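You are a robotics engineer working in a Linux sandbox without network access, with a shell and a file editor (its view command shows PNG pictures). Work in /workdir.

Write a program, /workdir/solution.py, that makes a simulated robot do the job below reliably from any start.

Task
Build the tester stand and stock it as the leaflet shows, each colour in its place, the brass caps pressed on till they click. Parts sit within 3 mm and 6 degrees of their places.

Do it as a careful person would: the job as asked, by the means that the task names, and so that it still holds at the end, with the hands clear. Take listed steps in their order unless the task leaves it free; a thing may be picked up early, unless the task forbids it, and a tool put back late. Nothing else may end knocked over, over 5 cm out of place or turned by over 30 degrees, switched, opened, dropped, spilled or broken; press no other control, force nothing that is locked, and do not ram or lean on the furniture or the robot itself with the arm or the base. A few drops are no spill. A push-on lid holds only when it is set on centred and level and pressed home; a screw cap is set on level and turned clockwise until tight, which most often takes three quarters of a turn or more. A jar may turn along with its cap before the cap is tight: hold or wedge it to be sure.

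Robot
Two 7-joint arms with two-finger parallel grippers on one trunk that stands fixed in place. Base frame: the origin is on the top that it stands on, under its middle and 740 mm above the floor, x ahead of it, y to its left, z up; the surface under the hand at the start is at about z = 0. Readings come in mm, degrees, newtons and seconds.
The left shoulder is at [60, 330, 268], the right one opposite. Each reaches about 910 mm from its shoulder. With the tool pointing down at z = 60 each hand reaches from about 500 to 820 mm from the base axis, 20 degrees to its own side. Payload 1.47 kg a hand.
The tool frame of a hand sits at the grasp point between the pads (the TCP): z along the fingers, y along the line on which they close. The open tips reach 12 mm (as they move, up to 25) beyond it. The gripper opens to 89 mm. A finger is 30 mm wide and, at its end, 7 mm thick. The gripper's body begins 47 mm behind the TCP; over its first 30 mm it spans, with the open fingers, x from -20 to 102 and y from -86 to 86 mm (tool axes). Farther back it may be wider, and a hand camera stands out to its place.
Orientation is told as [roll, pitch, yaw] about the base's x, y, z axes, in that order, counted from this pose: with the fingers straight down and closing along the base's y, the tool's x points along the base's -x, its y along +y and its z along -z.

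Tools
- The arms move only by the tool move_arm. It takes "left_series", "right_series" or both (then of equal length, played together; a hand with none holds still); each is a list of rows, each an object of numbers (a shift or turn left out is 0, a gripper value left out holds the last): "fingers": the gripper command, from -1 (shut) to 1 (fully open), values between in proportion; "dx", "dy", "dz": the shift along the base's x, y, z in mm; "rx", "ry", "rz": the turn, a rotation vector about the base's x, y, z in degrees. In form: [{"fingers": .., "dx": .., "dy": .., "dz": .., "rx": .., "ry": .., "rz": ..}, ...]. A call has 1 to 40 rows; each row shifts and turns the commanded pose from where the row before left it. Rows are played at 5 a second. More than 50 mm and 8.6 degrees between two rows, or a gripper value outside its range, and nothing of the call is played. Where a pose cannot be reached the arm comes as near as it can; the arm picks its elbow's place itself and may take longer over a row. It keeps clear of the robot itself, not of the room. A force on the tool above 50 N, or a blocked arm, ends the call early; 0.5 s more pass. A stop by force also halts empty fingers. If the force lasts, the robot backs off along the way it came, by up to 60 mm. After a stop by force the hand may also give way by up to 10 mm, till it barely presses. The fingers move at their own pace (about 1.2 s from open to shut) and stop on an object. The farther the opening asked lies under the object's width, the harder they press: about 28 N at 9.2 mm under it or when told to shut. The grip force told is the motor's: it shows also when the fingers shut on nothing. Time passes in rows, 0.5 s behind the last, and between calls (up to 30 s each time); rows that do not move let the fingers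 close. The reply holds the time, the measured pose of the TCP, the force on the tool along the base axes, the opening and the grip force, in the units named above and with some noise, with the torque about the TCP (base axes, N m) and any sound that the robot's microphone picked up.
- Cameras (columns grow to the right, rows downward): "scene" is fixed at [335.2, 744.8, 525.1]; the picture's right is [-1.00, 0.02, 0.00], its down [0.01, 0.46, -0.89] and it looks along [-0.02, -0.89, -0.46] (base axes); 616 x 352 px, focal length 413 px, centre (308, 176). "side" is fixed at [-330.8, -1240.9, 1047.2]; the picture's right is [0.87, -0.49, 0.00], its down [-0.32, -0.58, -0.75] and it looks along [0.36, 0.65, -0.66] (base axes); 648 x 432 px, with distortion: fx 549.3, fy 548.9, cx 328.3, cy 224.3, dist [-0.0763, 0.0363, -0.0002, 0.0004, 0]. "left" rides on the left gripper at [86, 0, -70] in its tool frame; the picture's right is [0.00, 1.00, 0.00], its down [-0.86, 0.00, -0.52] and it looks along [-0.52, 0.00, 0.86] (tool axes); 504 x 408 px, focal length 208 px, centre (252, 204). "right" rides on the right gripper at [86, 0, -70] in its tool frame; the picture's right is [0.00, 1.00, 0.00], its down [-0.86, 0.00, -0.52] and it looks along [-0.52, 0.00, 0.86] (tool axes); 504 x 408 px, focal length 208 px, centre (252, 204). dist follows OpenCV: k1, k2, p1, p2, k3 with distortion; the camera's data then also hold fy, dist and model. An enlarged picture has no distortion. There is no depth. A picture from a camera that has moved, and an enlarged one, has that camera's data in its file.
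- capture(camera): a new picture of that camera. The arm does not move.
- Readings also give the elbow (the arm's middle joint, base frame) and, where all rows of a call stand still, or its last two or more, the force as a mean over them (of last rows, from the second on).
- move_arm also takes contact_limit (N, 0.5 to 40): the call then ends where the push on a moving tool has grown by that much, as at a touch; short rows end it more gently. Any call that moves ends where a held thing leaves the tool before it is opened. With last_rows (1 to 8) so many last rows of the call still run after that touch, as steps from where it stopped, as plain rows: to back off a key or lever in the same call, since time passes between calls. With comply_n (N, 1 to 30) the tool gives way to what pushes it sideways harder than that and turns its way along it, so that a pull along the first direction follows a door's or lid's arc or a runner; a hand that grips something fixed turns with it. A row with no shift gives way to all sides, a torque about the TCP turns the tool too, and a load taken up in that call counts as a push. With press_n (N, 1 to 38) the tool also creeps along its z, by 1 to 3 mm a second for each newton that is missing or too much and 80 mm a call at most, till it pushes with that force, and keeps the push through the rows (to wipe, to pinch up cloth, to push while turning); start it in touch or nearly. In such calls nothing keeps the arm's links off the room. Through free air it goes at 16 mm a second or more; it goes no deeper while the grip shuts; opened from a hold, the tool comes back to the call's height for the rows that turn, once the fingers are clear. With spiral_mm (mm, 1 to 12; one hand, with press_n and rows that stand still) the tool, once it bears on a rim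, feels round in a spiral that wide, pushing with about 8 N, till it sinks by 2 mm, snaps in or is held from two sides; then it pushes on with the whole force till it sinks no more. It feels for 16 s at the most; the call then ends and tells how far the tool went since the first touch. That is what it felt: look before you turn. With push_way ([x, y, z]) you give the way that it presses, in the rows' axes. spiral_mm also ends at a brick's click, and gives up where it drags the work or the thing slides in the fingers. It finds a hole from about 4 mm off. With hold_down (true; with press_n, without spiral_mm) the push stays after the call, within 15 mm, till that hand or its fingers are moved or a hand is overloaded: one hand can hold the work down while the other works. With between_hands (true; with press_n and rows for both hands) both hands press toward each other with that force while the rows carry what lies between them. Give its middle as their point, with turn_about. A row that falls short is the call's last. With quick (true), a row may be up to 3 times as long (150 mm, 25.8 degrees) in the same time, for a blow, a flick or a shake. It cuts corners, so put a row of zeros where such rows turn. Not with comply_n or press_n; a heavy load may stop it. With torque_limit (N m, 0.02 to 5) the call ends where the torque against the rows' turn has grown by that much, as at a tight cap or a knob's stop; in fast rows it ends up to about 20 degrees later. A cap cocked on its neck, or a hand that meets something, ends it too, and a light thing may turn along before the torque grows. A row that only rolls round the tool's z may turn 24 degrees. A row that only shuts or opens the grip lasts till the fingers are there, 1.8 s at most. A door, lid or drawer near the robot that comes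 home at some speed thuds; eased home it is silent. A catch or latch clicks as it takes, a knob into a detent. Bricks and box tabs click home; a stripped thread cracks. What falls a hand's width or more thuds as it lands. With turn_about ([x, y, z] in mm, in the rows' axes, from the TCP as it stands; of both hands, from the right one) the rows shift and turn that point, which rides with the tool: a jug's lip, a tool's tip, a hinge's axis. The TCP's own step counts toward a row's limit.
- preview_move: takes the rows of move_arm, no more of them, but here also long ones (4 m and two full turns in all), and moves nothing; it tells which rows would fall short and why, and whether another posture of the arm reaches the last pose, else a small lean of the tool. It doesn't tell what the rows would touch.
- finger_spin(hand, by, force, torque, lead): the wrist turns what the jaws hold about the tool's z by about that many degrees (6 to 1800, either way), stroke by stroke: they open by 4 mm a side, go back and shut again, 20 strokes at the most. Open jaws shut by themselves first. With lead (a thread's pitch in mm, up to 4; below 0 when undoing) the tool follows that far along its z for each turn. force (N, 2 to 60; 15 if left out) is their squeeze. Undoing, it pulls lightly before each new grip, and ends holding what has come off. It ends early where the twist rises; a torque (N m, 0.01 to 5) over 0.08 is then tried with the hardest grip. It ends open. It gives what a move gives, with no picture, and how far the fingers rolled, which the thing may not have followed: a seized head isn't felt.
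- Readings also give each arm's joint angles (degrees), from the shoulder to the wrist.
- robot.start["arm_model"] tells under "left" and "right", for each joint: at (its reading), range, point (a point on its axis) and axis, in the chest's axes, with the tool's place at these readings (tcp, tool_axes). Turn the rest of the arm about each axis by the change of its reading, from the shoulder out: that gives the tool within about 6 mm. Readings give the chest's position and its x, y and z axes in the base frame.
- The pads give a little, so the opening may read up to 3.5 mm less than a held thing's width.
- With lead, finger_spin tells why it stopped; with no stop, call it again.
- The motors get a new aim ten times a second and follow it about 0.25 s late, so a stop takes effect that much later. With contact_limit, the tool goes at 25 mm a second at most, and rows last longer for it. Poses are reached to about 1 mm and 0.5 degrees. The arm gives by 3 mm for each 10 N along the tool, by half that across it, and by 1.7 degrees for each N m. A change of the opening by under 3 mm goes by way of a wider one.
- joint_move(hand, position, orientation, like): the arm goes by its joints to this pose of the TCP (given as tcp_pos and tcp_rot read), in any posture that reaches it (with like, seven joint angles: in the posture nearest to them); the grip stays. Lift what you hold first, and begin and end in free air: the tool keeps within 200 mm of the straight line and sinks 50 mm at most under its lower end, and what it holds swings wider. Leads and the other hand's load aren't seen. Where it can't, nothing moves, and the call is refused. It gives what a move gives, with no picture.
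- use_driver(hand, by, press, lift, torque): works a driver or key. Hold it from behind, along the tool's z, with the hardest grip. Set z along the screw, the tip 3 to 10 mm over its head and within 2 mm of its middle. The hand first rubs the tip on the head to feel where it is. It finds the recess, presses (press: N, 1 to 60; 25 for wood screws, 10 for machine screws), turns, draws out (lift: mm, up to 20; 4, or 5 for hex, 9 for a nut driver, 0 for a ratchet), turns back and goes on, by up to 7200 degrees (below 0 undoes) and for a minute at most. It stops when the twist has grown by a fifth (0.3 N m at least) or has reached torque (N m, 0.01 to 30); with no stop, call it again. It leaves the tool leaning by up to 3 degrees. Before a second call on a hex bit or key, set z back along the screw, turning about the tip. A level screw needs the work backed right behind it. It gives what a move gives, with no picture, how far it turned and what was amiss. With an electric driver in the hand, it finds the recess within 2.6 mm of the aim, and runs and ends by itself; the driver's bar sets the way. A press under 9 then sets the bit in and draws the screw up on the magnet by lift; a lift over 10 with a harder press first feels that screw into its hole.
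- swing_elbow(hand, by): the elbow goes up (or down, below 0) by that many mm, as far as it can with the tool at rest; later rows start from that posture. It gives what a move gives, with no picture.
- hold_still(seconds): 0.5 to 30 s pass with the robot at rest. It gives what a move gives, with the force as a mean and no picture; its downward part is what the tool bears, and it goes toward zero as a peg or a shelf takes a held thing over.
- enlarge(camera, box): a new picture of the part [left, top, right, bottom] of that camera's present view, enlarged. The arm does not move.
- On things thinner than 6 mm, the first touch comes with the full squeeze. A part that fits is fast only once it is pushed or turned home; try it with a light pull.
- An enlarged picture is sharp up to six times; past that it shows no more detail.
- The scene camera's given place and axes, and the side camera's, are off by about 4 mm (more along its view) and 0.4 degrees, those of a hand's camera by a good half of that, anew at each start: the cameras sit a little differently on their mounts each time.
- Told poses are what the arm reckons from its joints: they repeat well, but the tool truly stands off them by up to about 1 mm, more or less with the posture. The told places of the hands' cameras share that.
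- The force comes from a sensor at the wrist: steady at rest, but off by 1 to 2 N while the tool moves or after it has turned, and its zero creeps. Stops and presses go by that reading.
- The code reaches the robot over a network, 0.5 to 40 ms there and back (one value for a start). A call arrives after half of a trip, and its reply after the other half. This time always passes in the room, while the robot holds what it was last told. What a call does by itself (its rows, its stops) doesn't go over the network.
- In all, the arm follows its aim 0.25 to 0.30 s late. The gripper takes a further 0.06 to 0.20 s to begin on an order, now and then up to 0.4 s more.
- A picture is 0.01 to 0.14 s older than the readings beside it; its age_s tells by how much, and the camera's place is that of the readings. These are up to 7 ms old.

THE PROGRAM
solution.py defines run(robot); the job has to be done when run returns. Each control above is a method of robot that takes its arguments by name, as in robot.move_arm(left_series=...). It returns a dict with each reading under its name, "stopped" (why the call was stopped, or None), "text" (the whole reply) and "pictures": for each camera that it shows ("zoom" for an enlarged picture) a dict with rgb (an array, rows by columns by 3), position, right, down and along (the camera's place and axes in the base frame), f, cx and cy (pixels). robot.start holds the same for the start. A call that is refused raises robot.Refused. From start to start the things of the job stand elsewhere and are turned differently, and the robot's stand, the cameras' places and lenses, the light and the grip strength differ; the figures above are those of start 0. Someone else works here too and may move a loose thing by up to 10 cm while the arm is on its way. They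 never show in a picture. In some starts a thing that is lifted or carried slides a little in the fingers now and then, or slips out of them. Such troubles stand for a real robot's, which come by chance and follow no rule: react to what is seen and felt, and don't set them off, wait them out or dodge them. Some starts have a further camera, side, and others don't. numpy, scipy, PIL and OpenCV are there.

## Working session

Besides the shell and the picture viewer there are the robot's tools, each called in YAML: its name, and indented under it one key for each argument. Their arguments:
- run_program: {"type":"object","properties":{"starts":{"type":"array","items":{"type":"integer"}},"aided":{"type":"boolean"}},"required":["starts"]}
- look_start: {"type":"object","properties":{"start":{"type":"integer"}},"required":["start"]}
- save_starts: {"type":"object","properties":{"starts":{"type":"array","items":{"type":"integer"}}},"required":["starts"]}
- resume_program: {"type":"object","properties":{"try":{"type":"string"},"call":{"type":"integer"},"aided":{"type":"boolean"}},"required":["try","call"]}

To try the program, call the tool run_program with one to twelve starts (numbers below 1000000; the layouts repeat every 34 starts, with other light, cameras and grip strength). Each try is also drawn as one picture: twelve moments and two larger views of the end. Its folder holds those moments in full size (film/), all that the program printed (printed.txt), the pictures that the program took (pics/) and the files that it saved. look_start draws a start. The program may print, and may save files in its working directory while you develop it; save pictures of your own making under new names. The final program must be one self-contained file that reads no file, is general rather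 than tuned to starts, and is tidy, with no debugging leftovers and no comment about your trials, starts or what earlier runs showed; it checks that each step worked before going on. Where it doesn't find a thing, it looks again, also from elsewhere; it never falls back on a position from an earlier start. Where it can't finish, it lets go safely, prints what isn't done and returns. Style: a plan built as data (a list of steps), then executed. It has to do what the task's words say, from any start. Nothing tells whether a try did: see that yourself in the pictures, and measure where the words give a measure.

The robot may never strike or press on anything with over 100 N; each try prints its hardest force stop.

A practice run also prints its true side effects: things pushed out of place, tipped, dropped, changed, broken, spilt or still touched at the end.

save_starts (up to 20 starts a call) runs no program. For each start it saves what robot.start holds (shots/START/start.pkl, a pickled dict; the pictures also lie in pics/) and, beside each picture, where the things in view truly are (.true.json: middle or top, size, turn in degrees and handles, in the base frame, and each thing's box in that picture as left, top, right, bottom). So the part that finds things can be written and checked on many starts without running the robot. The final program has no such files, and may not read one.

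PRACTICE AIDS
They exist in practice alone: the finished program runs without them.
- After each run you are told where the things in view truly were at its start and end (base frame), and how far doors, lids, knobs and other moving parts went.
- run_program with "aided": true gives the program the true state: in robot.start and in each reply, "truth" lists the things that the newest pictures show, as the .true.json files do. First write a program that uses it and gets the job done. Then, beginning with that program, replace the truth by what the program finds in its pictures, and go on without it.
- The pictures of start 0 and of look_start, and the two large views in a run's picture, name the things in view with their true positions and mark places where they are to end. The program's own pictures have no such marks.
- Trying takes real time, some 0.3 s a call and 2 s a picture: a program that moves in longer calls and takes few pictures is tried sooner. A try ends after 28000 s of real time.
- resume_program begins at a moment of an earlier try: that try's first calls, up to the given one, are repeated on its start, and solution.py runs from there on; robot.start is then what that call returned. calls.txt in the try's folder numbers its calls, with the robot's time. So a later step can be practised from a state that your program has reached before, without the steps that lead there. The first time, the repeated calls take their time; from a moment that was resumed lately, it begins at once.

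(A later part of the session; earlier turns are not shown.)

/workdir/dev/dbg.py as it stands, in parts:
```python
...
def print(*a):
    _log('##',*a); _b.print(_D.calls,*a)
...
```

```bash
cd /workdir; cat src/h_building.py
```

```text
# ---------------------------------------------------------------- the plan

PECKS = sorted(lattice(span(1.8, 0.9), span(0.7, 0.7), [0]), key=lambda spot: np.linalg.norm(spot * [1, 1.5, 0]))[1:]
CROSS_PECKS = [side * far * way for far in (0.9, 1.8, 2.7, 3.6) for way in np.eye(3)[1::-1] for side in (1, -1)]


class Step:
    """One part goes `depth` deep into its seat on the base.

    It rests on the parts of the steps in `bearers`; those of the steps in `lids` shut its way in.
    It is pressed home with the first of `forces`; with the others in turn, if it has to click.
    Where it catches on a bearer, it is set on anew at each of the `pecks`, given in the tool's frame.
    Within `slack` of its seat it drops home when it is let go.
    """

    def __init__(self, kind, colour, seat, depth, bearers=(), forces=(8,), click=False, pecks=PECKS):
        self.kind, self.colour, self.seat, self.depth = kind, colour, seat, depth
        self.bearers, self.forces, self.click, self.pecks = bearers, forces, click, pecks
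        self.lids, self.slack = (), min(depth / 3, 8)
        self.socket = self.thing = None
        self.clicked, self.tries, self.setbacks = False, 0, 0

    def __str__(self):
        return f"{Thing(self.kind, self.colour)} at {self.seat[0, 3]:+.0f} mm"


def leaflet_steps(colours):
    """The leaflet's steps in their order, for these colours of the columns."""
    columns = list(zip(colours, COLUMNS))
    cheeks = [Step(CHEEK, None, shift(x, 26, 10) @ turn(z=90), 16) for x in (-132, 132)]
    shelf = Step(SHELF, None, shift(0, 26, 70), 20, cheeks)
    bottles = [Step(BOTTLE, colour, shift(x, 26, 75), 15, [shelf]) for colour, x in columns]
    jars = [Step(JAR, colour, shift(x, -32, 10), 16) for colour, x in columns]
    plates = [Step(PLATE, colour, shift(x, -72, 10), 16) for colour, x in columns]
    posts = [Step(POST, None, shift(x, 70, 10), 16) for x in (-110, 110)]
    sign = Step(SIGN, None, shift(0, 70, 166), 66, posts, pecks=CROSS_PECKS)
    caps = sign.lids = [Step(CAP, None, shift(z=212) @ post.seat, 10, [post], (8, 13, 18), True) for post in posts]
    return [*cheeks, shelf, *bottles, *jars, *plates, *posts, sign, *caps]


# ---------------------------------------------------------------- keeping track of the table


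class Surveyor(Planner):
    """Knows the things of the job and where their seats are."""

    def __init__(self, robot):
        super().__init__(robot)
        self.base, self.leaflet, self.rack, self.board = (Thing(kind) for kind in (BASE, LEAFLET, RACK, BOARD))
        layout = leaflet_steps(COLOURS)
        self.seats = [Socket(step.kind, self.base, step.seat) for step in layout]
        self.sockets = [Socket(kind, self.rack, T) for kind, T, _ in RACK_PLACES] + self.seats
        self.parts = sorted((Thing(step.kind, step.colour) for step in layout),
                            key=lambda part: all(part.kind is not kind for kind, *_ in RACK_PLACES))
        self.things = [self.base, self.leaflet, self.rack, self.board, *self.parts]
        self.locked, self.movable = [], self.parts

    def missing(self):
        return [thing for thing in self.things if thing.pose is None]

    def find(self, things, views):
        """Searches the views for those of the things that have no pose."""
        for thing in things:
            if thing.pose is None and thing not in self.locked:
                fit = self.search(thing, views)
                if fit and convincing(fit) and fit.count > len(thing.kind.edges) / 8:
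                    self.settle(thing, fit.pose)
                    self.track(thing, views)

    def refresh(self, views):
        """Searches the views for what is lost, and for what is not at its place any more."""
        if views:
            self.find(self.things, views)
            gone = []
            for thing in self.resting(*self.locked):
                if thing.pose is not None and self.gone(thing, views):
                    self.settle(thing, None)
                    gone.append(thing)
            self.find(gone, views)

    def examine(self, thing):
        """Looks at a part closely from all round, to be sure how it lies."""
        views = self.look_round(thing.middle(), max(90, thing.kind.radius + 30))
        if views:
            poses = [fit.pose for fit in (self.near_fit(thing, views), self.search(thing, views)) if fit]
            fits = [self.tried(thing, views, T @ way) for T in poses for way in (np.eye(4), thing.kind.flip)]
            fit = max(fits, key=merit)
            self.settle(thing, fit.pose if plausible(fit) else None)
            if thing.pose is not None:
                self.track(thing, views)
            self.refresh(views)
        thing.doubtful = thing.pose is None

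    def survey(self):
        """Finds everything on the table, and gives the steps that the leaflet shows."""
        flat, views, colours = [self.base, self.rack, self.board], [], None
        self.keep_out = fences(680, -520, 520) + [UNSEEN]
        for again in range(3):
            views += self.sweep(UNSEEN_TOP + 30, bool(again))
            for arm in self.arms.values():
                arm.cast = colour_cast([arm.wide["rgb"]] + [view.rgb for view in views if view.arm is arm])
            for count in (1, 4):
                self.find(self.things[:count], views)
                self.calibrate(flat, views)
            self.find(self.parts, views)
            colours = self.leaflet.pose is not None and self.read_leaflet(self.leaflet, views)
            if colours and not self.missing():
                break
        if not colours or self.base.pose is None:
            raise Setback("the base is not found" if colours else "the leaflet cannot be read")
        sides = [thing.middle()[1] for thing in self.resting()]
        self.keep_out = fences(self.leaflet.pose[0, 3] + 238, min(sides) - 120, max(sides) + 120)
        for arm in reversed(self.arms.values()):
            handiest = min((thing for thing in flat if thing.pose is not None),
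                           key=lambda thing: remoteness(arm, thing.middle()) - 130 * (thing is self.base))
            views += self.circle(arm, handiest.middle())
        self.calibrate(flat, views)
        for thing in self.resting():
            thing.doubtful = not thing.upright()
        steps = leaflet_steps(colours)
        for step, socket in zip(steps, self.seats):
            step.socket = socket
        return steps

    def seat(self, step):
        """Where the part has to end, given how the base and the bearers really stand."""
        T = step.socket.pose()
        if len(step.bearers) == 1:
            bearer, = step.bearers
            drawn = bearer.socket.pose()
            return matched(bearer.kind, bearer.thing.pose, drawn) @ inverse(drawn) @ T
        if step.bearers:
            left, right = (apply(b.thing.pose, UP * b.kind.corners[:, 2].max()) for b in step.bearers)
            return pose([*(left + right)[:2] / 2, T[2, 3]]) @ turn(z=heading(right - left))
        return T

    def suited(self, step):
        return [thing for thing in self.parts if (thing.kind, thing.colour) == (step.kind, step.colour)]

    def undone(self, steps):
        """Notes which part sits in each seat, and gives the steps that are still to do."""
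        for step in steps:
            step.thing = next((thing for thing in self.suited(step) if thing.socket is step.socket), None)
            step.clicked &= step.thing is not None
        done = [step for step in steps if step.thing and step.click == step.clicked]
        self.locked = [fast.thing for step in done for fast in ([step] if step.click else step.bearers)]
        self.movable = [thing for thing in self.parts if thing not in [step.thing for step in done]]
        return [step for step in steps if step not in done]


# ---------------------------------------------------------------- building

WIGGLES = (1.0, 1.7, 2.5, 3.3)
TRIES = 14


class Builder(Surveyor):
    """Carries out the steps."""

    def approach(self, choice, wary):
        """Brings the hand down to a thing and gives its pose; if wary, checks its neighbours too."""
        thing, arm, grasp = choice.thing, choice.arm, choice.grasp
        self.park(self.other(arm))
        self.hover(arm, choice.pick.part @ inverse(grasp.hold), choice.pick.joints)
        wide = [self.look(arm)] if wary else []
        for other in self.resting(thing) if wary else ():
            near = not other.socket and min(solid_distance(solid, thing.middle()) for solid in other.solids()) < 160
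            if near and self.gone(other, wide):
                raise Setback(f"the {other} is not where it was")
        views = []
        for height in (22, 0):
            views.append(self.look(arm, thing.corners()))
            if not self.follow(thing, views):
                self.settle(thing, None)
                raise Setback(f"the {thing} is not where it was")
            part = matched(thing.kind, thing.pose, choice.pick.part)
            if misfit(thing.kind, part, choice.pick.part) > 12:
                thing.doubtful = not thing.upright()
                raise Setback(f"the {thing} has moved")
            tool = part @ inverse(grasp.hold)
            free = False
            if not height and lies_flat(thing.kind, part):
                self.grope(arm, tool, grasp)
            else:
                free = self.glide(arm, shift(z=height) @ tool, 30 if height else 3,
                                  width=grasp.opening, contact_limit=8 if height else 5)
            if arm.tool[2, 3] > tool[2, 3] + height + 3:
                thing.doubtful = not free
                thing.misses.append(tool)
                raise Setback(f"the hand does not get down to the {thing}")
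        return part

    def pick(self, choice, wary):
        """Takes a thing and lifts it clear."""
        thing = choice.thing
        if not self.clasp(choice, self.approach(choice, wary)):
            thing.doubtful = True
            thing.misses.append(choice.arm.tool)
            raise Setback(f"the jaws missed the {thing}")
        self.rise(choice.arm)

    def drag(self, choice):
        """Presses lightly on a thing and draws it along."""
        thing, arm = choice.thing, choice.arm
        thing.misses.clear()
        self.approach(choice, False)
        thing.doubtful = True
        self.lower(arm, 8)
        way = choice.place.part @ inverse(choice.pick.part)
        self.play(arm, np.outer([0] * 3 + [0.05] * 20, [*way[:3, 3], 0, 0, 0]), press_n=3, push_way=[0, 0, -1])
        self.ease(arm)
        self.rise(arm)
        self.jaws(arm, OPEN)
        self.settle(thing, way @ thing.pose)

    def grope(self, arm, tool, grasp):
        """Feels for the floor beside a flat part, and lifts the tips so that they just clear it as they shut."""
        if self.glide(arm, shift(z=7) @ tool, 4, contact_limit=5):
            self.lower(arm, 14)
            self.glide(arm, shift(z=(tip_reach(grasp.opening) - tip_reach(grasp.width)) * tool[2, 2]) @ arm.tool)

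    def clasp(self, choice, part):
        """Shuts the jaws on the thing, which has the pose `part`; tells whether they hold it."""
        thing, arm, grasp = choice.thing, choice.arm, choice.grasp
        self.jaws(arm, 0)
        if max(grasp.width - 3.8, 1.5) < arm.width < grasp.width + 2:
            offset = twist_between(arm.tool, arm.tool @ grasp.hold, part)
            arm.load, arm.gripped, thing.socket, thing.lost_at = thing, arm.width, None, None
            arm.hold = twisted(np.eye(4), offset * [1, 0, 1, 0, 1, 0])[0] @ grasp.hold
        return bool(arm.load)

    def hand_over(self, give, take):
        """Passes the load from the hand of the move `give` to that of the move `take`."""
        thing, giver, taker = give.thing, give.arm, take.arm
        self.travel(giver, give.place.joints)
        self.travel(taker, take.pick.joints)
        if not self.track_load(giver, [self.look(giver), self.look(giver, thing.corners())]):
            raise Setback(f"the {thing} is not seen in the fingers")
        part = matched(thing.kind, thing.pose, take.pick.part)
        tool = part @ inverse(take.grasp.hold)
        self.glide(taker, tool @ shift(z=-STANDOFF), width=take.grasp.width + SPARE)
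        if self.glide(taker, tool, 5, contact_limit=4):
            giver.load = None
            giver.load = None if self.clasp(take, part) else thing
        free = taker if giver.load else giver
        self.jaws(free, free.width + RELEASE_GAP + 1)
        self.glide(free, free.aim @ shift(z=-STANDOFF), 8)
        self.park(free)
        if giver.load:
            raise Setback(f"the {taker.hand} hand does not get hold of the {thing}")

    def glance(self, arm, step):
        """A wide and a close view of the load and its seat."""
        near = np.vstack([arm.load.corners(), apply(self.seat(step), step.kind.corners)])
        return [self.look(arm), self.look(arm, near)]

    def take_aim(self, arm, step, views):
        """Sees where the seat is; gives the tool's goal."""
        if not self.track(step.socket.holder, views[-2:]):
            raise Setback(f"the {step.socket.holder} is not where it was")
        for bearer in (under.thing for under in step.bearers):
            fit = self.fit(bearer, self.sights(bearer, views), bearer.pose, SWAYED, bearer.pose)
            if fit.edges > 0.4:
                bearer.pose = fit.pose
            elif fit.edges < 0.3 and refuted(fit):
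                raise Setback(f"the {bearer} is not where it was")
        return matched(step.kind, self.seat(step), arm.load.pose) @ inverse(arm.hold)

    def line_up(self, arm, step, slid):
        """Brings the load, which may have slid, to just above its seat; tells whether the way was free."""
        views = self.glance(arm, step)
        if slid and not self.track_load(arm, views):
            raise Setback(f"the {arm.load} is not seen in the fingers")
        if not self.glide(arm, shift(z=step.depth + 5) @ self.take_aim(arm, step, views), contact_limit=5):
            return False
        tool = self.take_aim(arm, step, views + self.glance(arm, step))
        for _ in range(3):
            if misfit(step.kind, shift(z=arm.tool[2, 3] - tool[2, 3]) @ tool @ arm.hold, arm.load.pose) < 0.6:
                break
            self.glide(arm, shift(z=step.depth + 4) @ tool @ inverse(arm.tool) @ arm.aim, contact_limit=5)
        return True

    def lower(self, arm, distance):
        """Lets the tool down slowly, till it has gone that far or touches something."""
        rows = int(np.ceil(distance))
        for done in range(0, rows, 40):
            if self.climb(arm, [-distance / rows] * min(rows - done, 40), contact_limit=3)["stopped"]:
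                return

    def proud(self, arm, step):
        return arm.load.pose[2, 3] - self.seat(step)[2, 3]

    def home(self, arm, step):
        """Whether the load is in its seat."""
        if step.click:
            return self.clicked
        aside = np.linalg.norm((arm.load.pose - self.seat(step))[:2, 3])
        return abs(self.proud(arm, step)) < step.slack and aside < 8

    def sink(self, arm, step):
        """Lowers the load into its seat and presses it home.

        Where it catches it is wiggled; over bearers, which would sway along, it is set on anew.
        """
        aim, before = arm.aim, step.depth - 2
        remedies = list(step.pecks if step.bearers else WIGGLES)
        self.lower(arm, self.proud(arm, step) + 1)
        while not (step.click and self.clicked):
            proud = self.proud(arm, step)
            if 2.5 < proud < before - 2:
                self.push(arm, 6, int(3 + min(proud, 30) / 3))
                if step.bearers:
                    self.ease(arm)
            elif proud < step.slack or not remedies:
                break
            elif step.bearers:
                spot = apply(aim, remedies.pop(0)) - arm.aim[:3, 3]
                self.play(arm, np.c_[[2.5 * UP, spot * [1, 1, 0]], np.zeros((2, 3))])
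                self.lower(arm, self.proud(arm, step) + 1)
            else:
                self.wiggle(arm, remedies.pop(0))
            before = proud
        for k, force in enumerate(step.forces):
            if -3 < self.proud(arm, step) < step.depth - 4 and not (k and self.clicked):
                self.push(arm, force, 4)
        self.ease(arm)

    def release(self, arm):
        arm.load = None
        self.jaws(arm, arm.width + RELEASE_GAP + 1)
        self.rise(arm)

    def put(self, arm, step, reach):
        """Carries the load to the step's seat, puts it in and lets go."""
        thing, taken, self.clicked = arm.load, arm.hold, False
        self.hover(arm, reach.part @ inverse(arm.hold), reach.joints)
        for slid in (True, True, False, True):
            if not slid:
                arm.hold, thing.pose = taken, arm.tool @ taken
            if self.line_up(arm, step, slid):
                self.sink(arm, step)
            if not self.home(arm, step):
                self.track_load(arm, [self.look(arm), self.look(arm, thing.corners())])
            if self.home(arm, step):
                thing.pose, thing.socket, step.clicked = step.socket.pose(), step.socket, step.click
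                return self.release(arm)
            tool = matched(step.kind, self.seat(step), thing.pose) @ inverse(arm.hold)
            if arm.tool[2, 3] < tool[2, 3] + step.depth - 3:
                self.glide(arm, pose([*arm.tool[:2, 3], tool[2, 3] + step.depth + 3], tool[:3, :3]), 3, contact_limit=8)
            self.rise(arm)
        thing.doubtful = True
        raise Setback(f"the {thing} does not go in")

    def confirm(self, arm, thing, step):
        """Checks by sight that the part stays in its seat, right down in it and the right way round."""
        views = [self.look(arm), self.look(arm, thing.corners())]
        self.track(step.socket.holder, views)
        if step.clicked:
            return
        sights = self.sights(thing, views)
        fit = likeliest([self.still_fit(thing, sights), self.fit(thing, sights, shift(z=8) @ thing.pose, PROUD)], 0.15)
        turned = max((self.fit(thing, sights, fit.pose @ way, STILL) for way in (thing.kind.flip, turn(z=90))),
                     key=sharpness)
        fit = likeliest([fit, turned], 0.06)
        if plausible(fit):
            self.settle(thing, fit.pose)
        elif not self.track(thing, views):
            self.settle(thing, None)
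        if thing.socket is not step.socket:
            thing.doubtful = fit is not turned or not plausible(fit)
            raise Setback(f"the {thing} is not seen in its seat")

    def set_down(self, arm, reach):
        """Carries the load to a clear spot, lowers it till it rests there and lets go."""
        thing = arm.load
        self.hover(arm, reach.part @ inverse(arm.hold), reach.joints)
        self.track_load(arm, [self.look(arm), self.look(arm, thing.corners())])
        tool = matched(thing.kind, reach.part, thing.pose) @ inverse(arm.hold)
        if self.glide(arm, shift(z=8) @ tool, contact_limit=4):
            self.lower(arm, 10)
        self.release(arm)
        if not self.track(thing, [self.look(arm), self.look(arm, thing.corners())]):
            self.settle(thing, None)
            raise Setback(f"the {thing} does not stay where it was put")

    def carry_out(self, step):
        """Puts a part into the step's seat, or makes a move that has to come before that."""
        loose = [thing for thing in self.suited(step) if thing in self.movable and thing.pose is not None]
        for thing in loose:
            if thing.doubtful:
                self.examine(thing)
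        loose = [thing for thing in loose if thing.pose is not None]
        if not step.click and any(thing.socket is step.socket for thing in loose):
            return
        if not loose or self.base.pose is None:
            raise Setback("the part or the base is not found")
        if any(lid.clicked for lid in step.lids):
            raise Setback("the way into the seat is shut")
        seat, self.whim = self.seat(step), max(step.setbacks - 1, 0)
        nudge = first(self.nudge(thing) for thing in loose if len(thing.misses) > 2)
        if nudge:
            return self.drag(nudge)
        choices = [self.choose(thing, [thing.pose], [seat], grasps(thing.kind)) for thing in loose]
        direct = min(filter(None, choices), key=lambda choice: choice.cost, default=None)
        moves = [direct] if direct else first(self.relay(thing, seat) for thing in loose)
        if not moves:
            return self.make_way(step, seat, loose)
        self.pick(moves[0], wary=not step.setbacks)
        if not direct:
            self.hand_over(*moves)
        self.put(moves[-1].arm, step, moves[-1].place)
        self.confirm(moves[-1].arm, moves[-1].thing, step)

    def make_way(self, step, seat, loose):
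        """Stands or lays one of the step's parts better, or clears another part away, or drags the first free."""
        wary, choice = not step.setbacks, None
        for odd, thing in itertools.product((False, True), loose):
            options = not choice and self.seatable(thing, seat) and self.usable(thing, odd)
            if options:
                choice = self.detour(thing, seat, options)
        movable = [thing for thing in self.movable if thing.pose is not None]
        choice = choice or first(self.clearing(thing, seat, movable) for thing in loose)
        if choice:
            self.pick(choice, wary)
            return self.set_down(choice.arm, choice.place)
        nudge = first(self.nudge(thing) for thing in loose if not thing.socket and self.seatable(thing, seat))
        if nudge:
            return self.drag(nudge)
        for thing in loose:
            thing.doubtful = True
        raise Setback("there is no way to take the part")

    def unload(self, arm):
        """Puts the load down at a clear spot, if the arm reaches one."""
        thing, grasp = arm.load, Grasp(0, arm.gripped, arm.gripped + RELEASE_GAP, arm.hold)
        self.rise(arm)
        self.park(self.other(arm))
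        for lift, rest, spot in itertools.product((0, 5, 15), thing.kind.rests, self.clear_spots(thing)):
            goals = [shift(z=lift) @ T for goal in self.poses_at(thing, spot, rest) for T in alike(thing.kind, goal)]
            reach = self.reach(arm, thing, grasp, self.approaches(thing, grasp, goals, grasp.opening), 10)
            if reach:
                return self.set_down(arm, reach)

    def let_go(self, arm):
        """Frees the hand and lifts it; a load is first put down, at worst right where it is."""
        if arm.load:
            with contextlib.suppress(Setback):
                self.unload(arm)
        if arm.load:
            arm.load.doubtful = True
            self.glide(arm, shift(z=-arm.load.corners()[:, 2].min() - 3) @ arm.aim, contact_limit=4)
        if arm.load or arm.squeeze > 2:
            self.release(arm)
        self.rise(arm)

    def recover(self, step):
        """Frees the hands and finds out how things stand after a setback in this step, if any."""
        for arm in self.arms.values():
            if arm.load or np.abs(arm.joints - PARKED).max() > 12:
                self.let_go(arm)
                self.jaws(arm, OPEN)
                self.refresh([self.look(arm)])
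        for thing in self.missing():
            if thing.pose is None and thing.lost_at is not None:
                place, thing.lost_at = thing.lost_at * [1, 1, 0], None
                self.refresh(self.look_round(place))
        stuck = step and step.setbacks % 3 == 0
        if stuck or self.missing():
            views = self.sweep(CRUISE, True)
            for thing in self.suited(step) if stuck and views else ():
                if thing.doubtful and thing.pose is not None and not thing.socket:
                    self.settle(thing, None)
            self.refresh(views)

    def build(self, steps):
        """Does the steps in their order, till a last look all round shows that they hold."""
        upset, reviewed, last = False, False, None
        for _ in range(4 * len(steps)):
            step = None
            try:
                if upset:
                    upset = False
                    self.recover(last)
                undone = self.undone(steps)
                due = [step for step in undone if step.kind is undone[0].kind and step.tries < TRIES]
                if due:
                    step, reviewed = min(due, key=lambda step: step.setbacks // 3), False
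                    step.tries += 1
                    self.carry_out(step)
                elif undone or reviewed:
                    return
                else:
                    reviewed = True
                    self.refresh(self.look_round(self.base.middle(), 170))
            except Setback as trouble:
                print(f"{step or 'looking round'}: {trouble}")
                upset, last = True, step
                if step:
                    step.setbacks += 1

    def withdraw(self):
        """Leaves both hands empty and clear of the work."""
        for arm in self.arms.values():
            for action in (self.let_go, self.park):
                with contextlib.suppress(Setback):
                    action(arm)
```

```bash
cd /workdir; python3 -c "
from PIL import Image
import glob
fs=sorted(glob.glob('runs/035_start20/film/*.png'))
ims=[Image.open(f) for f in fs]
print(ims[0].size)
W,H=ims[0].size
out=Image.new('RGB',(1600,1200))
for i,im in enumerate(ims):
    c=im.crop((int(W*0.3),int(H*0.33),int(W*0.8),int(H*0.95))).resize((400,400*int(H*0.62)//int(W*0.5)),Image.LANCZOS)
    out.paste(c,((i%4)*400,(i//4)*290))
out.crop((0,0,1600,870)).save('m.png')
"; cat src/f_finding.py
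```

```text
(640, 400)
# ---------------------------------------------------------------- finding

# How far a pose is expected to be off (shift, then turn), for each way that a thing is kept.
FLAT = np.array([6, 6, 1, 0.2, 0.2, 4.0])
LOOSE = np.array([6, 6, 3, 4, 4, 6.0])
STANDING = np.array([6, 6, 0.5, 0.15, 0.15, 6])
STILL = np.array([0.7, 0.7, 0.5, 0.2, 0.2, 2])
FIRM = np.array([1, 1, 0.7, 0.2, 0.2, 0.3])
SWAYED = np.array([0.8, 0.8, 0.3, 0.4, 0.4, 1.5])
PROUD = np.array([1, 1, 7, 0.5, 0.5, 2])
GRIPPED = np.array([0.5, 0.7, 0.5, 0.3, 0.25, 0.6])
SLID = np.array([3, 0.7, 6, 0.3, 0.6, 0.6])
SLIPPED = np.array([4, 0.7, 5, 0.7, 6, 1.5])
FLOORS = (0, 0, 9, 9, 26)
STAND_LEVELS = (10, 18, 26, 26, 38, 50, 70, 90)


def merit(fit):
    """How good a fit is. A part's plain side fits too easily, and counts for less."""
    underside = (fit.pose[2, 2] < -0.6) * (0.07 if fit.kind is CAP else -0.08)
    return fit.edges * ramp(fit.paint, -0.1, 0.3) + 0.4 * fit.paint + underside


def sharpness(fit):
    """How good a fit is, where it is not in doubt which thing is seen."""
    return fit.edges + 0.15 * fit.paint


def convincing(fit):
    return fit.edges > 0.27 and fit.paint > 0.15 and merit(fit) > 0.45


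def plausible(fit):
    """Whether a fit will do for a thing that is expected there; glare may bleach its colour."""
    if not fit.kind.grips:
        return fit.edges > 0.36
    return convincing(fit) or fit.edges > 0.55 and fit.paint > 0.04


def refuted(fit):
    """Whether the views show the fit's place well, and nothing like the thing there."""
    return fit.count > 40 and not plausible(fit) and fit.edges < (0.3 if fit.kind.grips and fit.paint > 0.1 else 0.55)


def likeliest(fits, margin=0.04):
    """The first of the fits, unless a later and odder one is clearly better."""
    return fits[np.argmax([sharpness(fit) - k * margin - bool(k) * 3 / (fit.count + 5) for k, fit in enumerate(fits)])]


def stood(kind, T, floor=0):
    """The pose near T in which the thing would rest squarely on a floor of this height."""
    lying, middle = laid(kind, rest_of(kind, T)), apply(T, kind.middle)
    return pose([*middle[:2], floor]) @ turn(z=yaw_of(alike(kind, T)[0] @ inverse(lying))) @ lying


def misfit(kind, T, wanted):
    """How far the worst corner of the part is from where it is wanted."""
    return np.linalg.norm(apply(T, kind.corners) - apply(matched(kind, wanted, T), kind.corners), axis=1).max()


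def station(x, y, z, yaw):
    """The tool's pose when its camera looks straight down from this point."""
    return shift(x, y, z) @ turn(z=yaw) @ turn(y=CAMERA_TILT) @ DOWN @ shift(*-MOUNT[:3, 3])


def remoteness(arm, place):
    """How far a place is from the distance at which the arm gets round it most easily."""
    return abs(np.linalg.norm(place - SHOULDER[arm.hand]) - 450)


class Finder(Mover):
    """Keeps the poses of the things up to date with the hand cameras."""

    def __init__(self, robot):
        super().__init__(robot)
        self.sockets = []
        for arm in self.arms.values():
            arm.wide = robot.capture(camera=arm.hand)["pictures"][arm.hand]

    def look(self, arm, points=None, box=None):
        """A picture from the arm's camera, enlarged to a box or round some points."""
        if points is not None:
            box = self.box_round(arm, points)
        reply = self.robot.enlarge(camera=arm.hand, box=box) if box else self.robot.capture(camera=arm.hand)
        balls = np.vstack([arm.limbs(), self.other(arm).balls()])
        blinds = placed(arm.tool, hand_solids(arm.width)) + MAST + [block([1.8 * r] * 3, at) for *at, r in balls]
        return View(reply["pictures"]["zoom" if box else arm.hand], arm, blinds)

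    def box_round(self, arm, points):
        wide = View(arm.wide, arm, [])
        pixels = np.clip(wide.pixels(apply(inverse(wide.camera()), points)), 0, wide.size)
        low, high = pixels.min(0) - 12, pixels.max(0) + 12
        size = wide.size * np.clip(((high - low) / wide.size).max(), 0.2, 1)
        corner = np.clip((low + high - size) / 2, 0, wide.size - size)
        return np.r_[corner, corner + size].round().astype(int).tolist()

    def sights(self, thing, views):
        solids = self.solids(thing)
        return [Sight(view, solids + ([] if thing is view.arm.load else view.load)) for view in views]

    def strict_sights(self, thing, views):
        """Sights without parts and prints of the thing's colour, and without the edges of all else."""
        others = self.resting(thing)
        twins = [solid for other in others for solid in other.solids()
                 if other.hue() == thing.hue() and other.kind not in (BASE, RACK, BOARD)]
        strokes = np.vstack([np.zeros((0, 2, 3)), *(apply(other.pose, other.kind.strokes) for other in others)])
        return [sight.blank(twins, strokes) for sight in self.sights(thing, views)]

    def sinking(self, thing, probes):
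        """How deep each set of points sinks into the table or another thing; below 0 it is afloat."""
        depth = -probes[..., 2]
        for other in self.resting(thing):
            points = apply(inverse(other.pose), probes)
            near = (np.abs(points - other.kind.middle) < np.ptp(other.kind.corners, axis=0) / 2 + 25).all(-1)
            depth[near] = np.maximum(depth[near], other.kind.depth(points[near]) - 3 * (other.kind is LEAFLET))
        return depth.max(-1)

    def sunk(self, thing, T):
        return self.sinking(thing, apply(T, np.vstack([thing.kind.strokes.mean(1), thing.kind.balls[:, :3]])))

    def vetted(self, thing, fit):
        """The fit, marked down as far as it shows little of the thing, or has it afloat or sunk in.

        A wooden part has to show by its outline alone, as there is wood all about.
        """
        kind, sunk = thing.kind, self.sunk(thing, fit.pose)
        flaw = max(sunk - 2, -sunk / 2 - 2, 0) if kind.grips else 0
        edges = fit.edges * fit.count / (fit.count + 0.08 * len(kind.edges)) - 0.03 * flaw
        least = 0.42 if kind in (CHEEK, SHELF, POST) else 0
        return fit._replace(edges=edges if flaw < 5 and edges > least else 0)

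    def tried(self, thing, views, T):
        """The vetted fit of the thing close to this pose."""
        sights = self.sights if self.socket_near(thing, T, 5, 180) else self.strict_sights
        return self.vetted(thing, self.fit(thing, sights(thing, views), T, LOOSE / 3))

    def candidates(self, thing, sights, rest, floors, lean):
        """Fits of the thing anywhere in sight, lying about as `rest` says on one of the floors."""
        kind = thing.kind
        large = kind.radius > 100
        poses = guesses(thing, sights, rest, floors, lean, 12000 if large else 6000, self.random)
        sunk = self.sinking(thing, apply(poses, np.vstack([kind.corners, kind.middle])))
        poses = poses[(sunk < 5) & (sunk > (-10 if large else -5)) & (np.linalg.norm(poses[:, :3, 3], axis=1) < 1050)]
        sigma = np.array([50, 50, 2 + lean / 30, 30, 30, 30.0]) if kind.grips else FLAT * [8, 8, 1, 1, 1, 8]
        for T in narrow(thing, poses, sights, 7 if large else 4, sigma, None, self.random)[:3] if len(poses) else ():
            fit, = refine([Prior(thing, T, sights, T, central(kind, T[None])[0], sigma)])
            yield self.vetted(thing, fit)

    def free_sockets(self, thing):
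        taken = [other.socket for other in self.things if other is not thing]
        return [socket for socket in self.sockets
                if socket.kind is thing.kind and socket not in taken and socket.holder.pose is not None]

    def socket_near(self, thing, T, distance, degrees):
        """The socket in which the thing would have about this pose, or None."""
        for socket in self.free_sockets(thing):
            seat = matched(thing.kind, socket.pose(), T)
            apart = np.linalg.norm(apply(T, thing.kind.middle) - apply(seat, thing.kind.middle))
            if apart < distance and gap(T, seat)[1] < degrees:
                return socket
        return None

    def search(self, thing, views):
        """The best fit of the thing: in a socket, lying squarely, up on the stand, or leaning."""
        kind, sights = thing.kind, self.strict_sights(thing, views)
        fits = [self.tried(thing, views, socket.pose()) for socket in self.free_sockets(thing)]
        rests = [rest for other in kind.rests[1:] or kind.rests for rest in (kind.rests[0], other)]
        lays = [(rest, FLOORS[:1], 0) for rest in rests * 3]
        if kind.grips:
            lays = ([(rest, FLOORS, 15) for rest in (rests * 3)[:6]] + [(rest, STAND_LEVELS, 15) for rest in rests]
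                    + [(rest, FLOORS, 45) for rest in kind.rests * 2])
        for lay in lays:
            if any(fit.edges > 0.42 and merit(fit) > 0.72 and self.socket_near(thing, fit.pose, 3, 6)
                   or fit.edges > 0.52 and merit(fit) > 0.8 and gap(fit.pose, stood(kind, fit.pose))[1] < 8
                   for fit in fits):
                break
            fits += self.candidates(thing, sights, *lay)
        return max(fits, key=merit, default=None)

    def fit(self, thing, sights, expected, sigma, frame=None):
        """The best fit of the thing near the expected pose; `sigma` goes by the axes of `frame`."""
        frame = central(thing.kind, expected[None])[0] if frame is None else frame
        starts = [expected]
        if sigma[:3].max() > 1.5:
            cloud = moved(expected, frame, self.random.normal(size=(600, 6)) * sigma * 0.8)
            starts += [*narrow(thing, cloud, sights, 2.0, sigma, frame[:3, :3], self.random, 8)[:2]]
        fits = [refine([Prior(thing, T, sights, expected, frame, sigma)])[0] for T in starts]
        return max(fits, key=lambda f: merit(f) - 0.004 * np.sum((twist_between(frame, expected, f.pose) / sigma) ** 2))

    def still_fit(self, thing, sights):
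        """The fit of a thing that has not moved, or that sits in the socket at its place."""
        socket = thing.socket or self.socket_near(thing, thing.pose, 14, 15)
        if not socket:
            return self.fit(thing, sights, thing.pose, STILL)
        seat = matched(thing.kind, socket.pose(), thing.pose)
        fit = self.fit(thing, sights, seat, STILL)
        return fit if fit.edges > 0.5 and misfit(thing.kind, fit.pose, seat) < 2.5 else fit._replace(pose=seat)

    def near_fit(self, thing, views):
        """The best fit of a thing near its last pose; the plainest account of it comes first."""
        kind, sights = thing.kind, self.sights(thing, views)
        if not kind.grips:
            fits = [self.fit(thing, sights, stood(kind, thing.pose), sigma) for sigma in (FIRM, FLAT)]
            return likeliest(fits, 0.05)
        still = self.still_fit(thing, sights)
        if thing.socket and (still.count < 40 or still.edges > 0.55 and plausible(still)):
            return still
        loose = self.fit(thing, sights, thing.pose, LOOSE)
        square = min((stood(kind, loose.pose, floor) for floor in FLOORS),
                     key=lambda T: misfit(kind, T, loose.pose) + 2 * abs(self.sunk(thing, T)))
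        leaning = likeliest([still, loose], min(misfit(kind, loose.pose, thing.pose), 14) / 120)
        if not thing.upright() and misfit(kind, loose.pose, square) > 7 + 5 * lies_flat(kind, square):
            return leaning
        standing = self.fit(thing, sights, square, STANDING)
        if lies_flat(kind, square):
            return likeliest([standing, leaning], 0.2)
        if self.socket_near(thing, still.pose, 3, 6):
            return likeliest([still, likeliest([standing, loose], 0.12)], 0.1)
        return likeliest([standing, still, loose])

    def settle(self, thing, T):
        """Notes a thing's pose, or that it is lost if T is None; what it holds goes along."""
        if T is None:
            thing.lose()
        else:
            thing.pose, thing.socket = T, self.socket_near(thing, T, 3, 6)
        for rider in self.things:
            if rider.socket and rider.socket.holder is thing:
                rider.pose = rider.socket.pose()

    def track(self, thing, views):
        """Updates the pose of a thing that should be in the views; tells whether it is there."""
        fit = self.near_fit(thing, views)
        if plausible(fit):
            self.settle(thing, fit.pose)
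        return plausible(fit) or (bool(thing.socket) or not thing.kind.grips) and not refuted(fit)

    def gone(self, thing, views):
        """Whether a thing has left its place; from afar, a seated part may seem a little aside."""
        sights = self.sights(thing, views)
        if not refuted(self.still_fit(thing, sights)):
            return False
        fit = thing.socket and self.fit(thing, sights, thing.pose, LOOSE)
        seated = (fit and plausible(fit) and misfit(thing.kind, fit.pose, thing.pose) < 9
                  and fit.pose[2, 3] < thing.pose[2, 3] + 3)
        return not seated and not self.track(thing, views)

    def follow(self, thing, views):
        """Tracks a thing in the newest view, and in all of them if it has not moved meanwhile."""
        before = thing.middle()
        if not self.track(thing, views[-1:]):
            return False
        return len(views) == 1 or np.linalg.norm(thing.middle() - before) > 6 or self.track(thing, views)

    def track_load(self, arm, views):
        """Updates how the load sits in the fingers; tells whether it may be taken to sit so."""
        thing, sights = arm.load, self.sights(arm.load, views)
        pads = arm.tool @ shift(z=12)
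        fits = [self.fit(thing, sights, thing.pose, sigma, pads) for sigma in (GRIPPED, SLID, SLIPPED)]
        if not any(plausible(fit) and fit.edges > 0.5 for fit in fits):
            fits.append(self.fit(thing, sights, thing.pose, SLIPPED * [2, 1, 2, 1, 3, 1], pads))
        fit = likeliest(fits, 0.03)
        if plausible(fit):
            thing.pose, arm.hold = fit.pose, inverse(arm.tool) @ fit.pose
        return not refuted(fit)

    def go_and_look(self, arm, tool, floor=CRUISE, **where):
        """A view from this pose of the tool, or None if the arm cannot go there."""
        joints = postures(arm.hand, tool)
        joints = joints[(self.leeway(arm, joints, floor) > AT_EASE).all(1)] if len(joints) else joints
        if not len(joints):
            return None
        cost = strain(arm.hand, joints) + np.abs(joints - arm.joints).max(1) / 200
        try:
            self.travel(arm, joints[np.argmin(cost)], floor)
        except Setback:
            return None
        return self.look(arm, **where)

    def sweep(self, floor, varied):
        """Views of the whole table from above, by both arms; if varied, from new places."""
        views = []
        for arm in self.arms.values():
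            self.park(self.other(arm), floor)
            width, height = arm.wide["rgb"].shape[1::-1]
            box = [width // 6, 0, width - width // 6, height * 2 // 3]
            for y, yaw in ((520, 90), (270, 90), (400, -90), (130, -90)):
                x, y, z, yaw = [330, y, 470, yaw] + varied * self.random.uniform(-1, 1, 4) * [110, 110, 30, 60]
                side = SIDE[arm.hand]
                views.append(self.go_and_look(arm, station(x, y * side, z, yaw * side), floor, box=box))
        return [view for view in views if view]

    def circle(self, arm, middle, zoom=None):
        """Close views of a place from all round, enlarged to show `zoom` mm about it."""
        self.park(self.other(arm))
        views = []
        points = zoom and middle + zoom * lattice((-1, 1), (-1, 1), (0, 0.5))
        inward = unit((380 * AHEAD - middle) * [1, 0.3, 0])
        for yaw in (-135, -45, 45, 135):
            tools = [pose(middle + pull * inward) @ turn(z=yaw) @ shift(back, 0, height) @ DOWN
                     for pull in (0, 100) for back in (-40, 40) for height in (170, 230, 290)]
            views += itertools.islice(filter(None, (self.go_and_look(arm, T, points=points) for T in tools)), 1)
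        return views

    def look_round(self, middle, zoom=None):
        """Close views of a place, by the arm that gets round it more easily or else by both."""
        views = []
        for arm in sorted(self.arms.values(), key=lambda arm: remoteness(arm, middle)):
            if len(views) < 3:
                views += self.circle(arm, middle, zoom)
        return views

    def calibrate(self, things, views):
        """Finds how the cameras sit on their mounts from several views of flat things."""
        things = [thing for thing in things if thing.pose is not None]
        for _ in range(2 if things else 0):
            level = [stood(thing.kind, thing.pose) for thing in things]
            priors = [Prior(t, T, self.sights(t, views), T, T, FLAT * [1, 1, 0.3, 0.3, 0.3, 1])
                      for t, T in zip(things, level)]
            for thing, fit in zip(things, refine(priors, list(self.arms.values()))):
                self.settle(thing, fit.pose)

    def read_leaflet(self, leaflet, views):
        """The colours of the four columns, from left to right, or None if they are not clear."""
        sights = self.sights(leaflet, views)
        votes = np.zeros((len(DISCS), len(COLOURS)))
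        for k, disc in enumerate(DISCS):
            spots = [(disc + PAGE[:3, :3] @ (x, y, 0), PAGE[:3, 2]) for x, y in lattice(span(4, 2), span(4, 2))]
            for j, colour in enumerate(COLOURS):
                total, count = sum(s.paint_votes(np.array(spots), colour, leaflet.pose[None]) for s in sights)
                votes[k, j] = total[0] / (count[0] + 1)
        orders = sorted(itertools.permutations(range(len(COLOURS))), key=lambda o: -votes[range(len(o)), o].sum())
        lead = np.diff([votes[range(len(o)), o].sum() for o in orders[1::-1]])[0]
        return [COLOURS[j] for j in orders[0]] if lead > 0.3 else None
```

View /workdir/m.png

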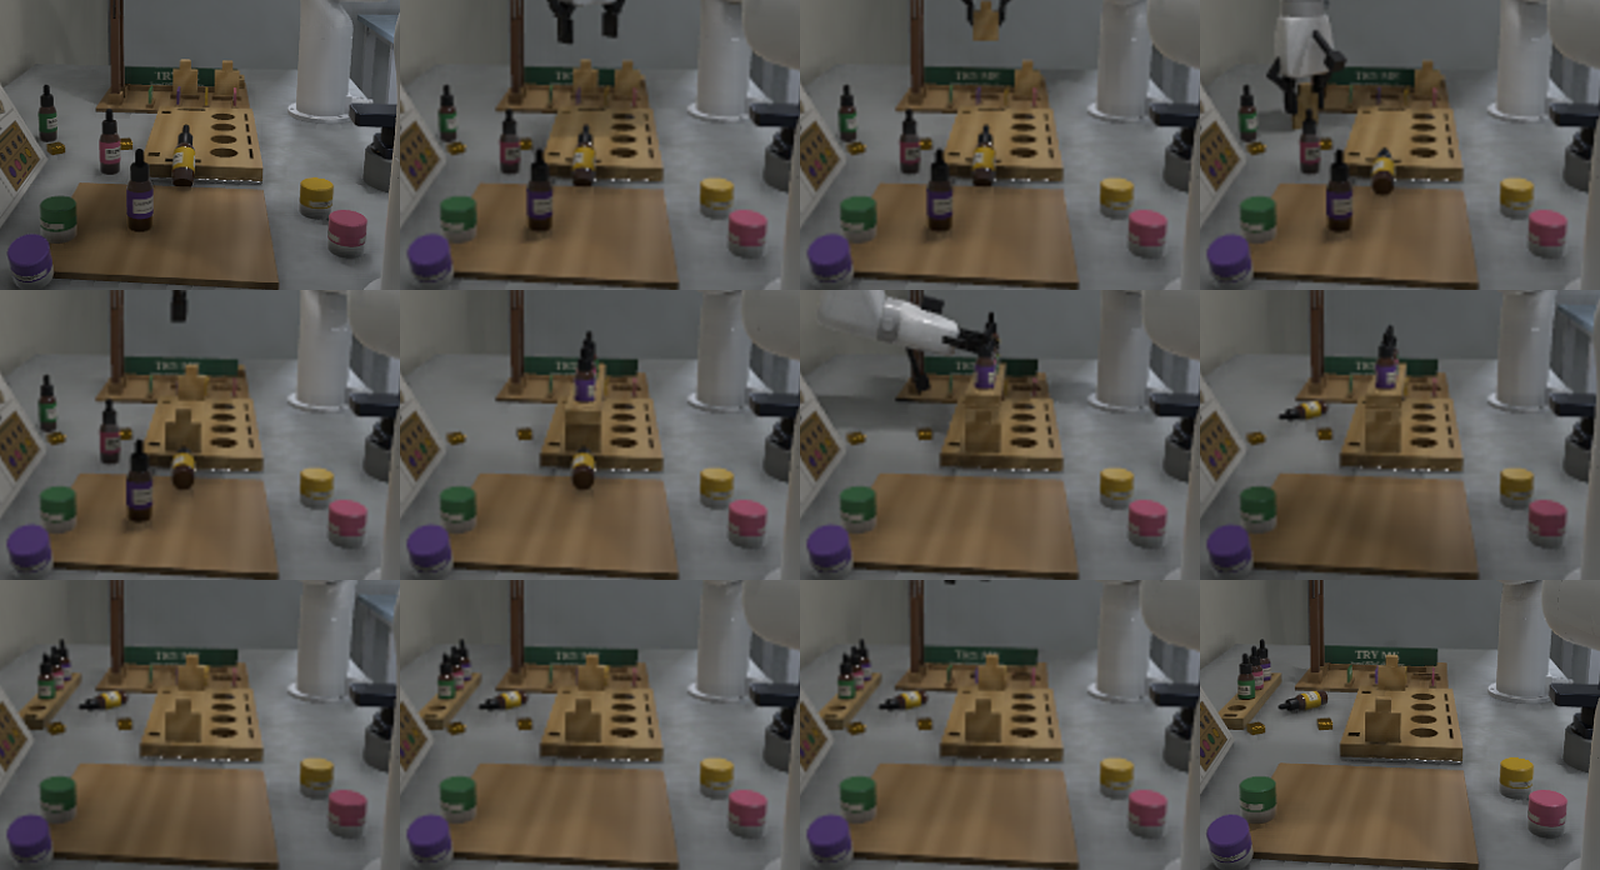

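```bash
cd /workdir; awk '$2>440 && $2<1080' runs/035_start20/calls.txt | awk '{printf "%s:%s:%s  ", $1,$2,$4} END {print ""}' | fold -w 200; cat runs/035_start20/pics/300_*.json 2>/dev/null | head -40; ls runs/035_start20/pics/*.png | wc -l
```

```text
265:450.9:joint_move  266:453.6:joint_move  267:454.8:joint_move  268:454.8:capture  269:454.8:enlarge  270:460.4:move_arm  271:460.4:enlarge  272:462.6:move_arm  273:464.0:move_arm  274:466.2:move_ar
m  275:467.5:joint_move  276:468.9:joint_move  277:470.1:joint_move  278:470.9:joint_move  279:470.9:capture  280:470.9:enlarge  281:475.1:move_arm  282:475.1:capture  283:475.1:enlarge  284:476.5:mov
e_arm  285:477.5:move_arm  286:479.0:move_arm  287:480.0:move_arm  288:481.6:move_arm  289:482.6:move_arm  290:484.1:move_arm  291:485.1:move_arm  292:486.6:move_arm  293:487.6:move_arm  294:489.1:mov
e_arm  295:490.1:move_arm  296:491.6:move_arm  297:492.6:move_arm  298:494.1:move_arm  299:495.1:move_arm  300:496.7:move_arm  301:497.7:move_arm  302:499.2:move_arm  303:500.2:move_arm  304:501.7:mov
e_arm  305:502.7:move_arm  306:504.2:move_arm  307:505.2:move_arm  308:506.7:move_arm  309:507.7:move_arm  310:509.3:move_arm  311:510.3:move_arm  312:511.9:move_arm  313:512.6:joint_move  314:512.6:c
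apture  315:512.6:enlarge  316:514.7:move_arm  317:514.7:capture  318:514.7:enlarge  319:518.8:move_arm  320:518.8:capture  321:518.8:enlarge  322:520.2:move_arm  323:521.1:move_arm  324:522.7:move_ar
m  325:523.7:move_arm  326:525.2:move_arm  327:526.2:move_arm  328:527.8:move_arm  329:528.8:move_arm  330:530.3:move_arm  331:531.3:move_arm  332:532.8:move_arm  333:533.8:move_arm  334:535.4:move_ar
m  335:536.4:move_arm  336:537.9:move_arm  337:538.9:move_arm  338:540.4:move_arm  339:541.3:move_arm  340:542.8:move_arm  341:543.8:move_arm  342:545.3:move_arm  343:546.3:move_arm  344:547.8:move_ar
m  345:548.8:move_arm  346:550.5:move_arm  347:551.4:move_arm  348:552.9:move_arm  349:553.9:move_arm  350:555.5:move_arm  351:556.2:joint_move  352:556.2:capture  353:556.2:enlarge  354:559.1:move_ar
m  355:559.1:capture  356:559.1:enlarge  357:563.8:move_arm  358:563.8:capture  359:563.8:enlarge  360:565.3:move_arm  361:566.3:move_arm  362:567.8:move_arm  363:568.8:move_arm  364:570.3:move_arm  3
65:571.3:move_arm  366:572.9:move_arm  367:573.8:move_arm  368:575.3:move_arm  369:576.3:move_arm  370:577.9:move_arm  371:578.8:move_arm  372:580.5:move_arm  373:581.4:move_arm  374:582.9:move_arm  3
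75:583.9:move_arm  376:585.4:move_arm  377:586.4:move_arm  378:588.0:move_arm  379:588.9:move_arm  380:590.4:move_arm  381:591.4:move_arm  382:593.0:move_arm  383:594.0:move_arm  384:595.4:move_arm  3
85:596.4:move_arm  386:597.9:move_arm  387:598.9:move_arm  388:600.4:move_arm  389:601.2:joint_move  390:601.2:capture  391:601.2:enlarge  392:603.2:move_arm  393:603.3:capture  394:603.3:enlarge  395
:607.4:move_arm  396:607.4:capture  397:607.4:enlarge  398:608.8:move_arm  399:609.8:move_arm  400:611.2:move_arm  401:612.2:move_arm  402:613.8:move_arm  403:614.8:move_arm  404:616.3:move_arm  405:6
17.3:move_arm  406:618.9:move_arm  407:619.8:move_arm  408:621.3:move_arm  409:622.3:move_arm  410:623.9:move_arm  411:624.9:move_arm  412:626.4:move_arm  413:627.4:move_arm  414:628.9:move_arm  415:6
29.9:move_arm  416:631.5:move_arm  417:632.5:move_arm  418:633.9:move_arm  419:634.9:move_arm  420:636.5:move_arm  421:637.5:move_arm  422:639.0:move_arm  423:640.0:move_arm  424:641.6:move_arm  425:6
42.5:move_arm  426:644.0:move_arm  427:644.8:joint_move  428:644.8:capture  429:644.8:enlarge  430:646.9:move_arm  431:649.9:joint_move  432:651.3:joint_move  433:651.3:capture  434:651.3:enlarge  435
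:657.1:move_arm  436:659.9:move_arm  437:660.8:move_arm  438:663.0:move_arm  439:663.0:capture  440:663.0:enlarge  441:664.9:move_arm  442:664.9:capture  443:669.8:joint_move  444:671.5:joint_move  44
5:671.5:enlarge  446:672.5:move_arm  447:672.5:capture  448:695.9:joint_move  449:697.9:joint_move  450:701.3:joint_move  451:701.3:enlarge  452:707.1:joint_move  453:707.1:enlarge  454:709.6:joint_mo
ve  455:709.7:enlarge  456:712.2:joint_move  457:712.2:enlarge  458:743.9:joint_move  459:743.9:enlarge  460:745.0:move_arm  461:745.0:enlarge  462:747.5:move_arm  463:748.9:move_arm  464:750.4:move_a
rm  465:751.5:joint_move  466:751.5:capture  467:751.5:enlarge  468:754.0:move_arm  469:754.0:capture  470:754.1:enlarge  471:755.4:move_arm  472:756.4:move_arm  473:758.3:move_arm  474:759.3:move_arm
  475:760.6:move_arm  476:761.6:move_arm  477:763.2:move_arm  478:764.2:move_arm  479:765.5:move_arm  480:766.5:move_arm  481:770.9:move_arm  482:772.4:move_arm  483:773.2:joint_move  484:774.3:move_a
rm  485:775.8:move_arm  486:776.8:move_arm  487:777.8:move_arm  488:778.8:move_arm  489:780.0:move_arm  490:781.0:move_arm  491:783.3:move_arm  492:784.8:move_arm  493:785.6:joint_move  494:786.6:move
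_arm  495:788.1:move_arm  496:789.1:move_arm  497:790.5:move_arm  498:791.5:move_arm  499:793.3:move_arm  500:794.2:move_arm  501:795.8:move_arm  502:796.8:move_arm  503:798.0:move_arm  504:799.4:move
_arm  505:800.1:joint_move  506:800.1:capture  507:800.1:enlarge  508:802.0:move_arm  509:803.3:move_arm  510:803.3:capture  511:803.3:enlarge  512:805.8:move_arm  513:805.8:capture  514:805.8:enlarge
  515:807.0:move_arm  516:808.0:move_arm  517:810.0:move_arm  518:812.2:move_arm  519:812.9:joint_move  520:814.3:move_arm  521:815.1:joint_move  522:816.0:move_arm  523:817.7:move_arm  524:818.7:move
_arm  525:820.3:move_arm  526:821.3:move_arm  527:823.0:move_arm  528:823.9:move_arm  529:825.3:move_arm  530:826.2:move_arm  531:828.2:move_arm  532:829.2:move_arm  533:830.3:move_arm  534:831.3:move
_arm  535:832.5:move_arm  536:833.5:move_arm  537:835.8:move_arm  538:837.1:move_arm  539:837.9:joint_move  540:838.9:move_arm  541:840.5:move_arm  542:841.5:move_arm  543:842.9:move_arm  544:843.9:mo
ve_arm  545:845.4:move_arm  546:846.3:move_arm  547:848.0:move_arm  548:849.0:move_arm  549:850.3:move_arm  550:851.7:move_arm  551:852.5:joint_move  552:852.5:capture  553:852.5:enlarge  554:854.2:mo
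ve_arm  555:855.6:move_arm  556:855.6:capture  557:855.6:enlarge  558:857.9:move_arm  559:857.9:capture  560:857.9:enlarge  561:858.8:move_arm  562:863.2:move_arm  563:864.5:move_arm  564:865.3:joint_
move  565:866.5:move_arm  566:868.3:move_arm  567:868.3:capture  568:868.3:enlarge  569:869.5:move_arm  570:871.1:move_arm  571:871.1:capture  572:873.4:joint_move  573:874.5:joint_move  574:875.5:joi
nt_move  575:878.3:joint_move  576:878.3:capture  577:881.5:joint_move  578:881.5:capture  579:883.2:joint_move  580:884.8:joint_move  581:884.8:capture  582:890.5:joint_move  583:890.5:capture  584:9
06.8:joint_move  585:909.8:joint_move  586:909.8:enlarge  587:912.9:joint_move  588:912.9:enlarge  589:916.4:joint_move  590:916.4:enlarge  591:920.2:joint_move  592:924.0:joint_move  593:924.1:enlarg
e  594:925.8:joint_move  595:925.8:enlarge  596:931.0:joint_move  597:931.0:enlarge  598:933.5:joint_move  599:933.5:enlarge  600:958.0:joint_move  601:958.0:capture  602:958.9:move_arm  603:958.9:cap
ture  604:962.0:joint_move  605:964.1:joint_move  606:964.1:enlarge  607:966.1:move_arm  608:966.1:enlarge  609:968.6:move_arm  610:970.3:move_arm  611:972.6:move_arm  612:973.5:joint_move  613:973.5:
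capture  614:973.6:enlarge  615:980.3:joint_move  616:981.7:joint_move  617:981.7:capture  618:981.8:enlarge  619:987.7:move_arm  620:989.1:move_arm  621:990.3:move_arm  622:992.6:move_arm  623:992.6:
capture  624:992.6:enlarge  625:994.3:move_arm  626:994.3:capture  627:996.4:joint_move  628:999.9:joint_move  629:999.9:enlarge  630:1004.1:move_arm  631:1004.1:enlarge  632:1006.6:move_arm  633:1008
.3:move_arm  634:1010.5:move_arm  635:1012.5:joint_move  636:1016.1:joint_move  637:1016.1:capture  638:1016.1:enlarge  639:1020.6:move_arm  640:1020.6:capture  641:1020.6:enlarge  642:1022.7:move_arm
  643:1022.7:capture  644:1022.7:enlarge  645:1025.3:move_arm  646:1025.3:capture  647:1025.4:enlarge  648:1027.0:move_arm  649:1027.0:capture  650:1027.1:enlarge  651:1029.3:move_arm  652:1029.3:capt
ure  653:1029.3:enlarge  654:1031.0:move_arm  655:1031.0:capture  656:1031.0:enlarge  657:1034.0:move_arm  658:1034.0:capture  659:1034.0:enlarge  660:1035.7:move_arm  661:1038.0:joint_move  662:1041.
4:joint_move  663:1041.4:capture  664:1041.4:enlarge  665:1046.9:move_arm  666:1048.1:move_arm  667:1050.0:move_arm  668:1050.0:capture  669:1050.0:enlarge  670:1051.7:move_arm  671:1051.7:capture  67
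2:1055.4:joint_move  673:1057.6:joint_move  674:1060.1:joint_move  675:1060.1:enlarge  676:1065.2:joint_move  677:1067.6:joint_move  678:1067.6:enlarge  679:1072.8:joint_move  680:1072.8:enlarge  681:
1074.5:joint_move  682:1074.5:enlarge  683:1077.7:joint_move  
322
```

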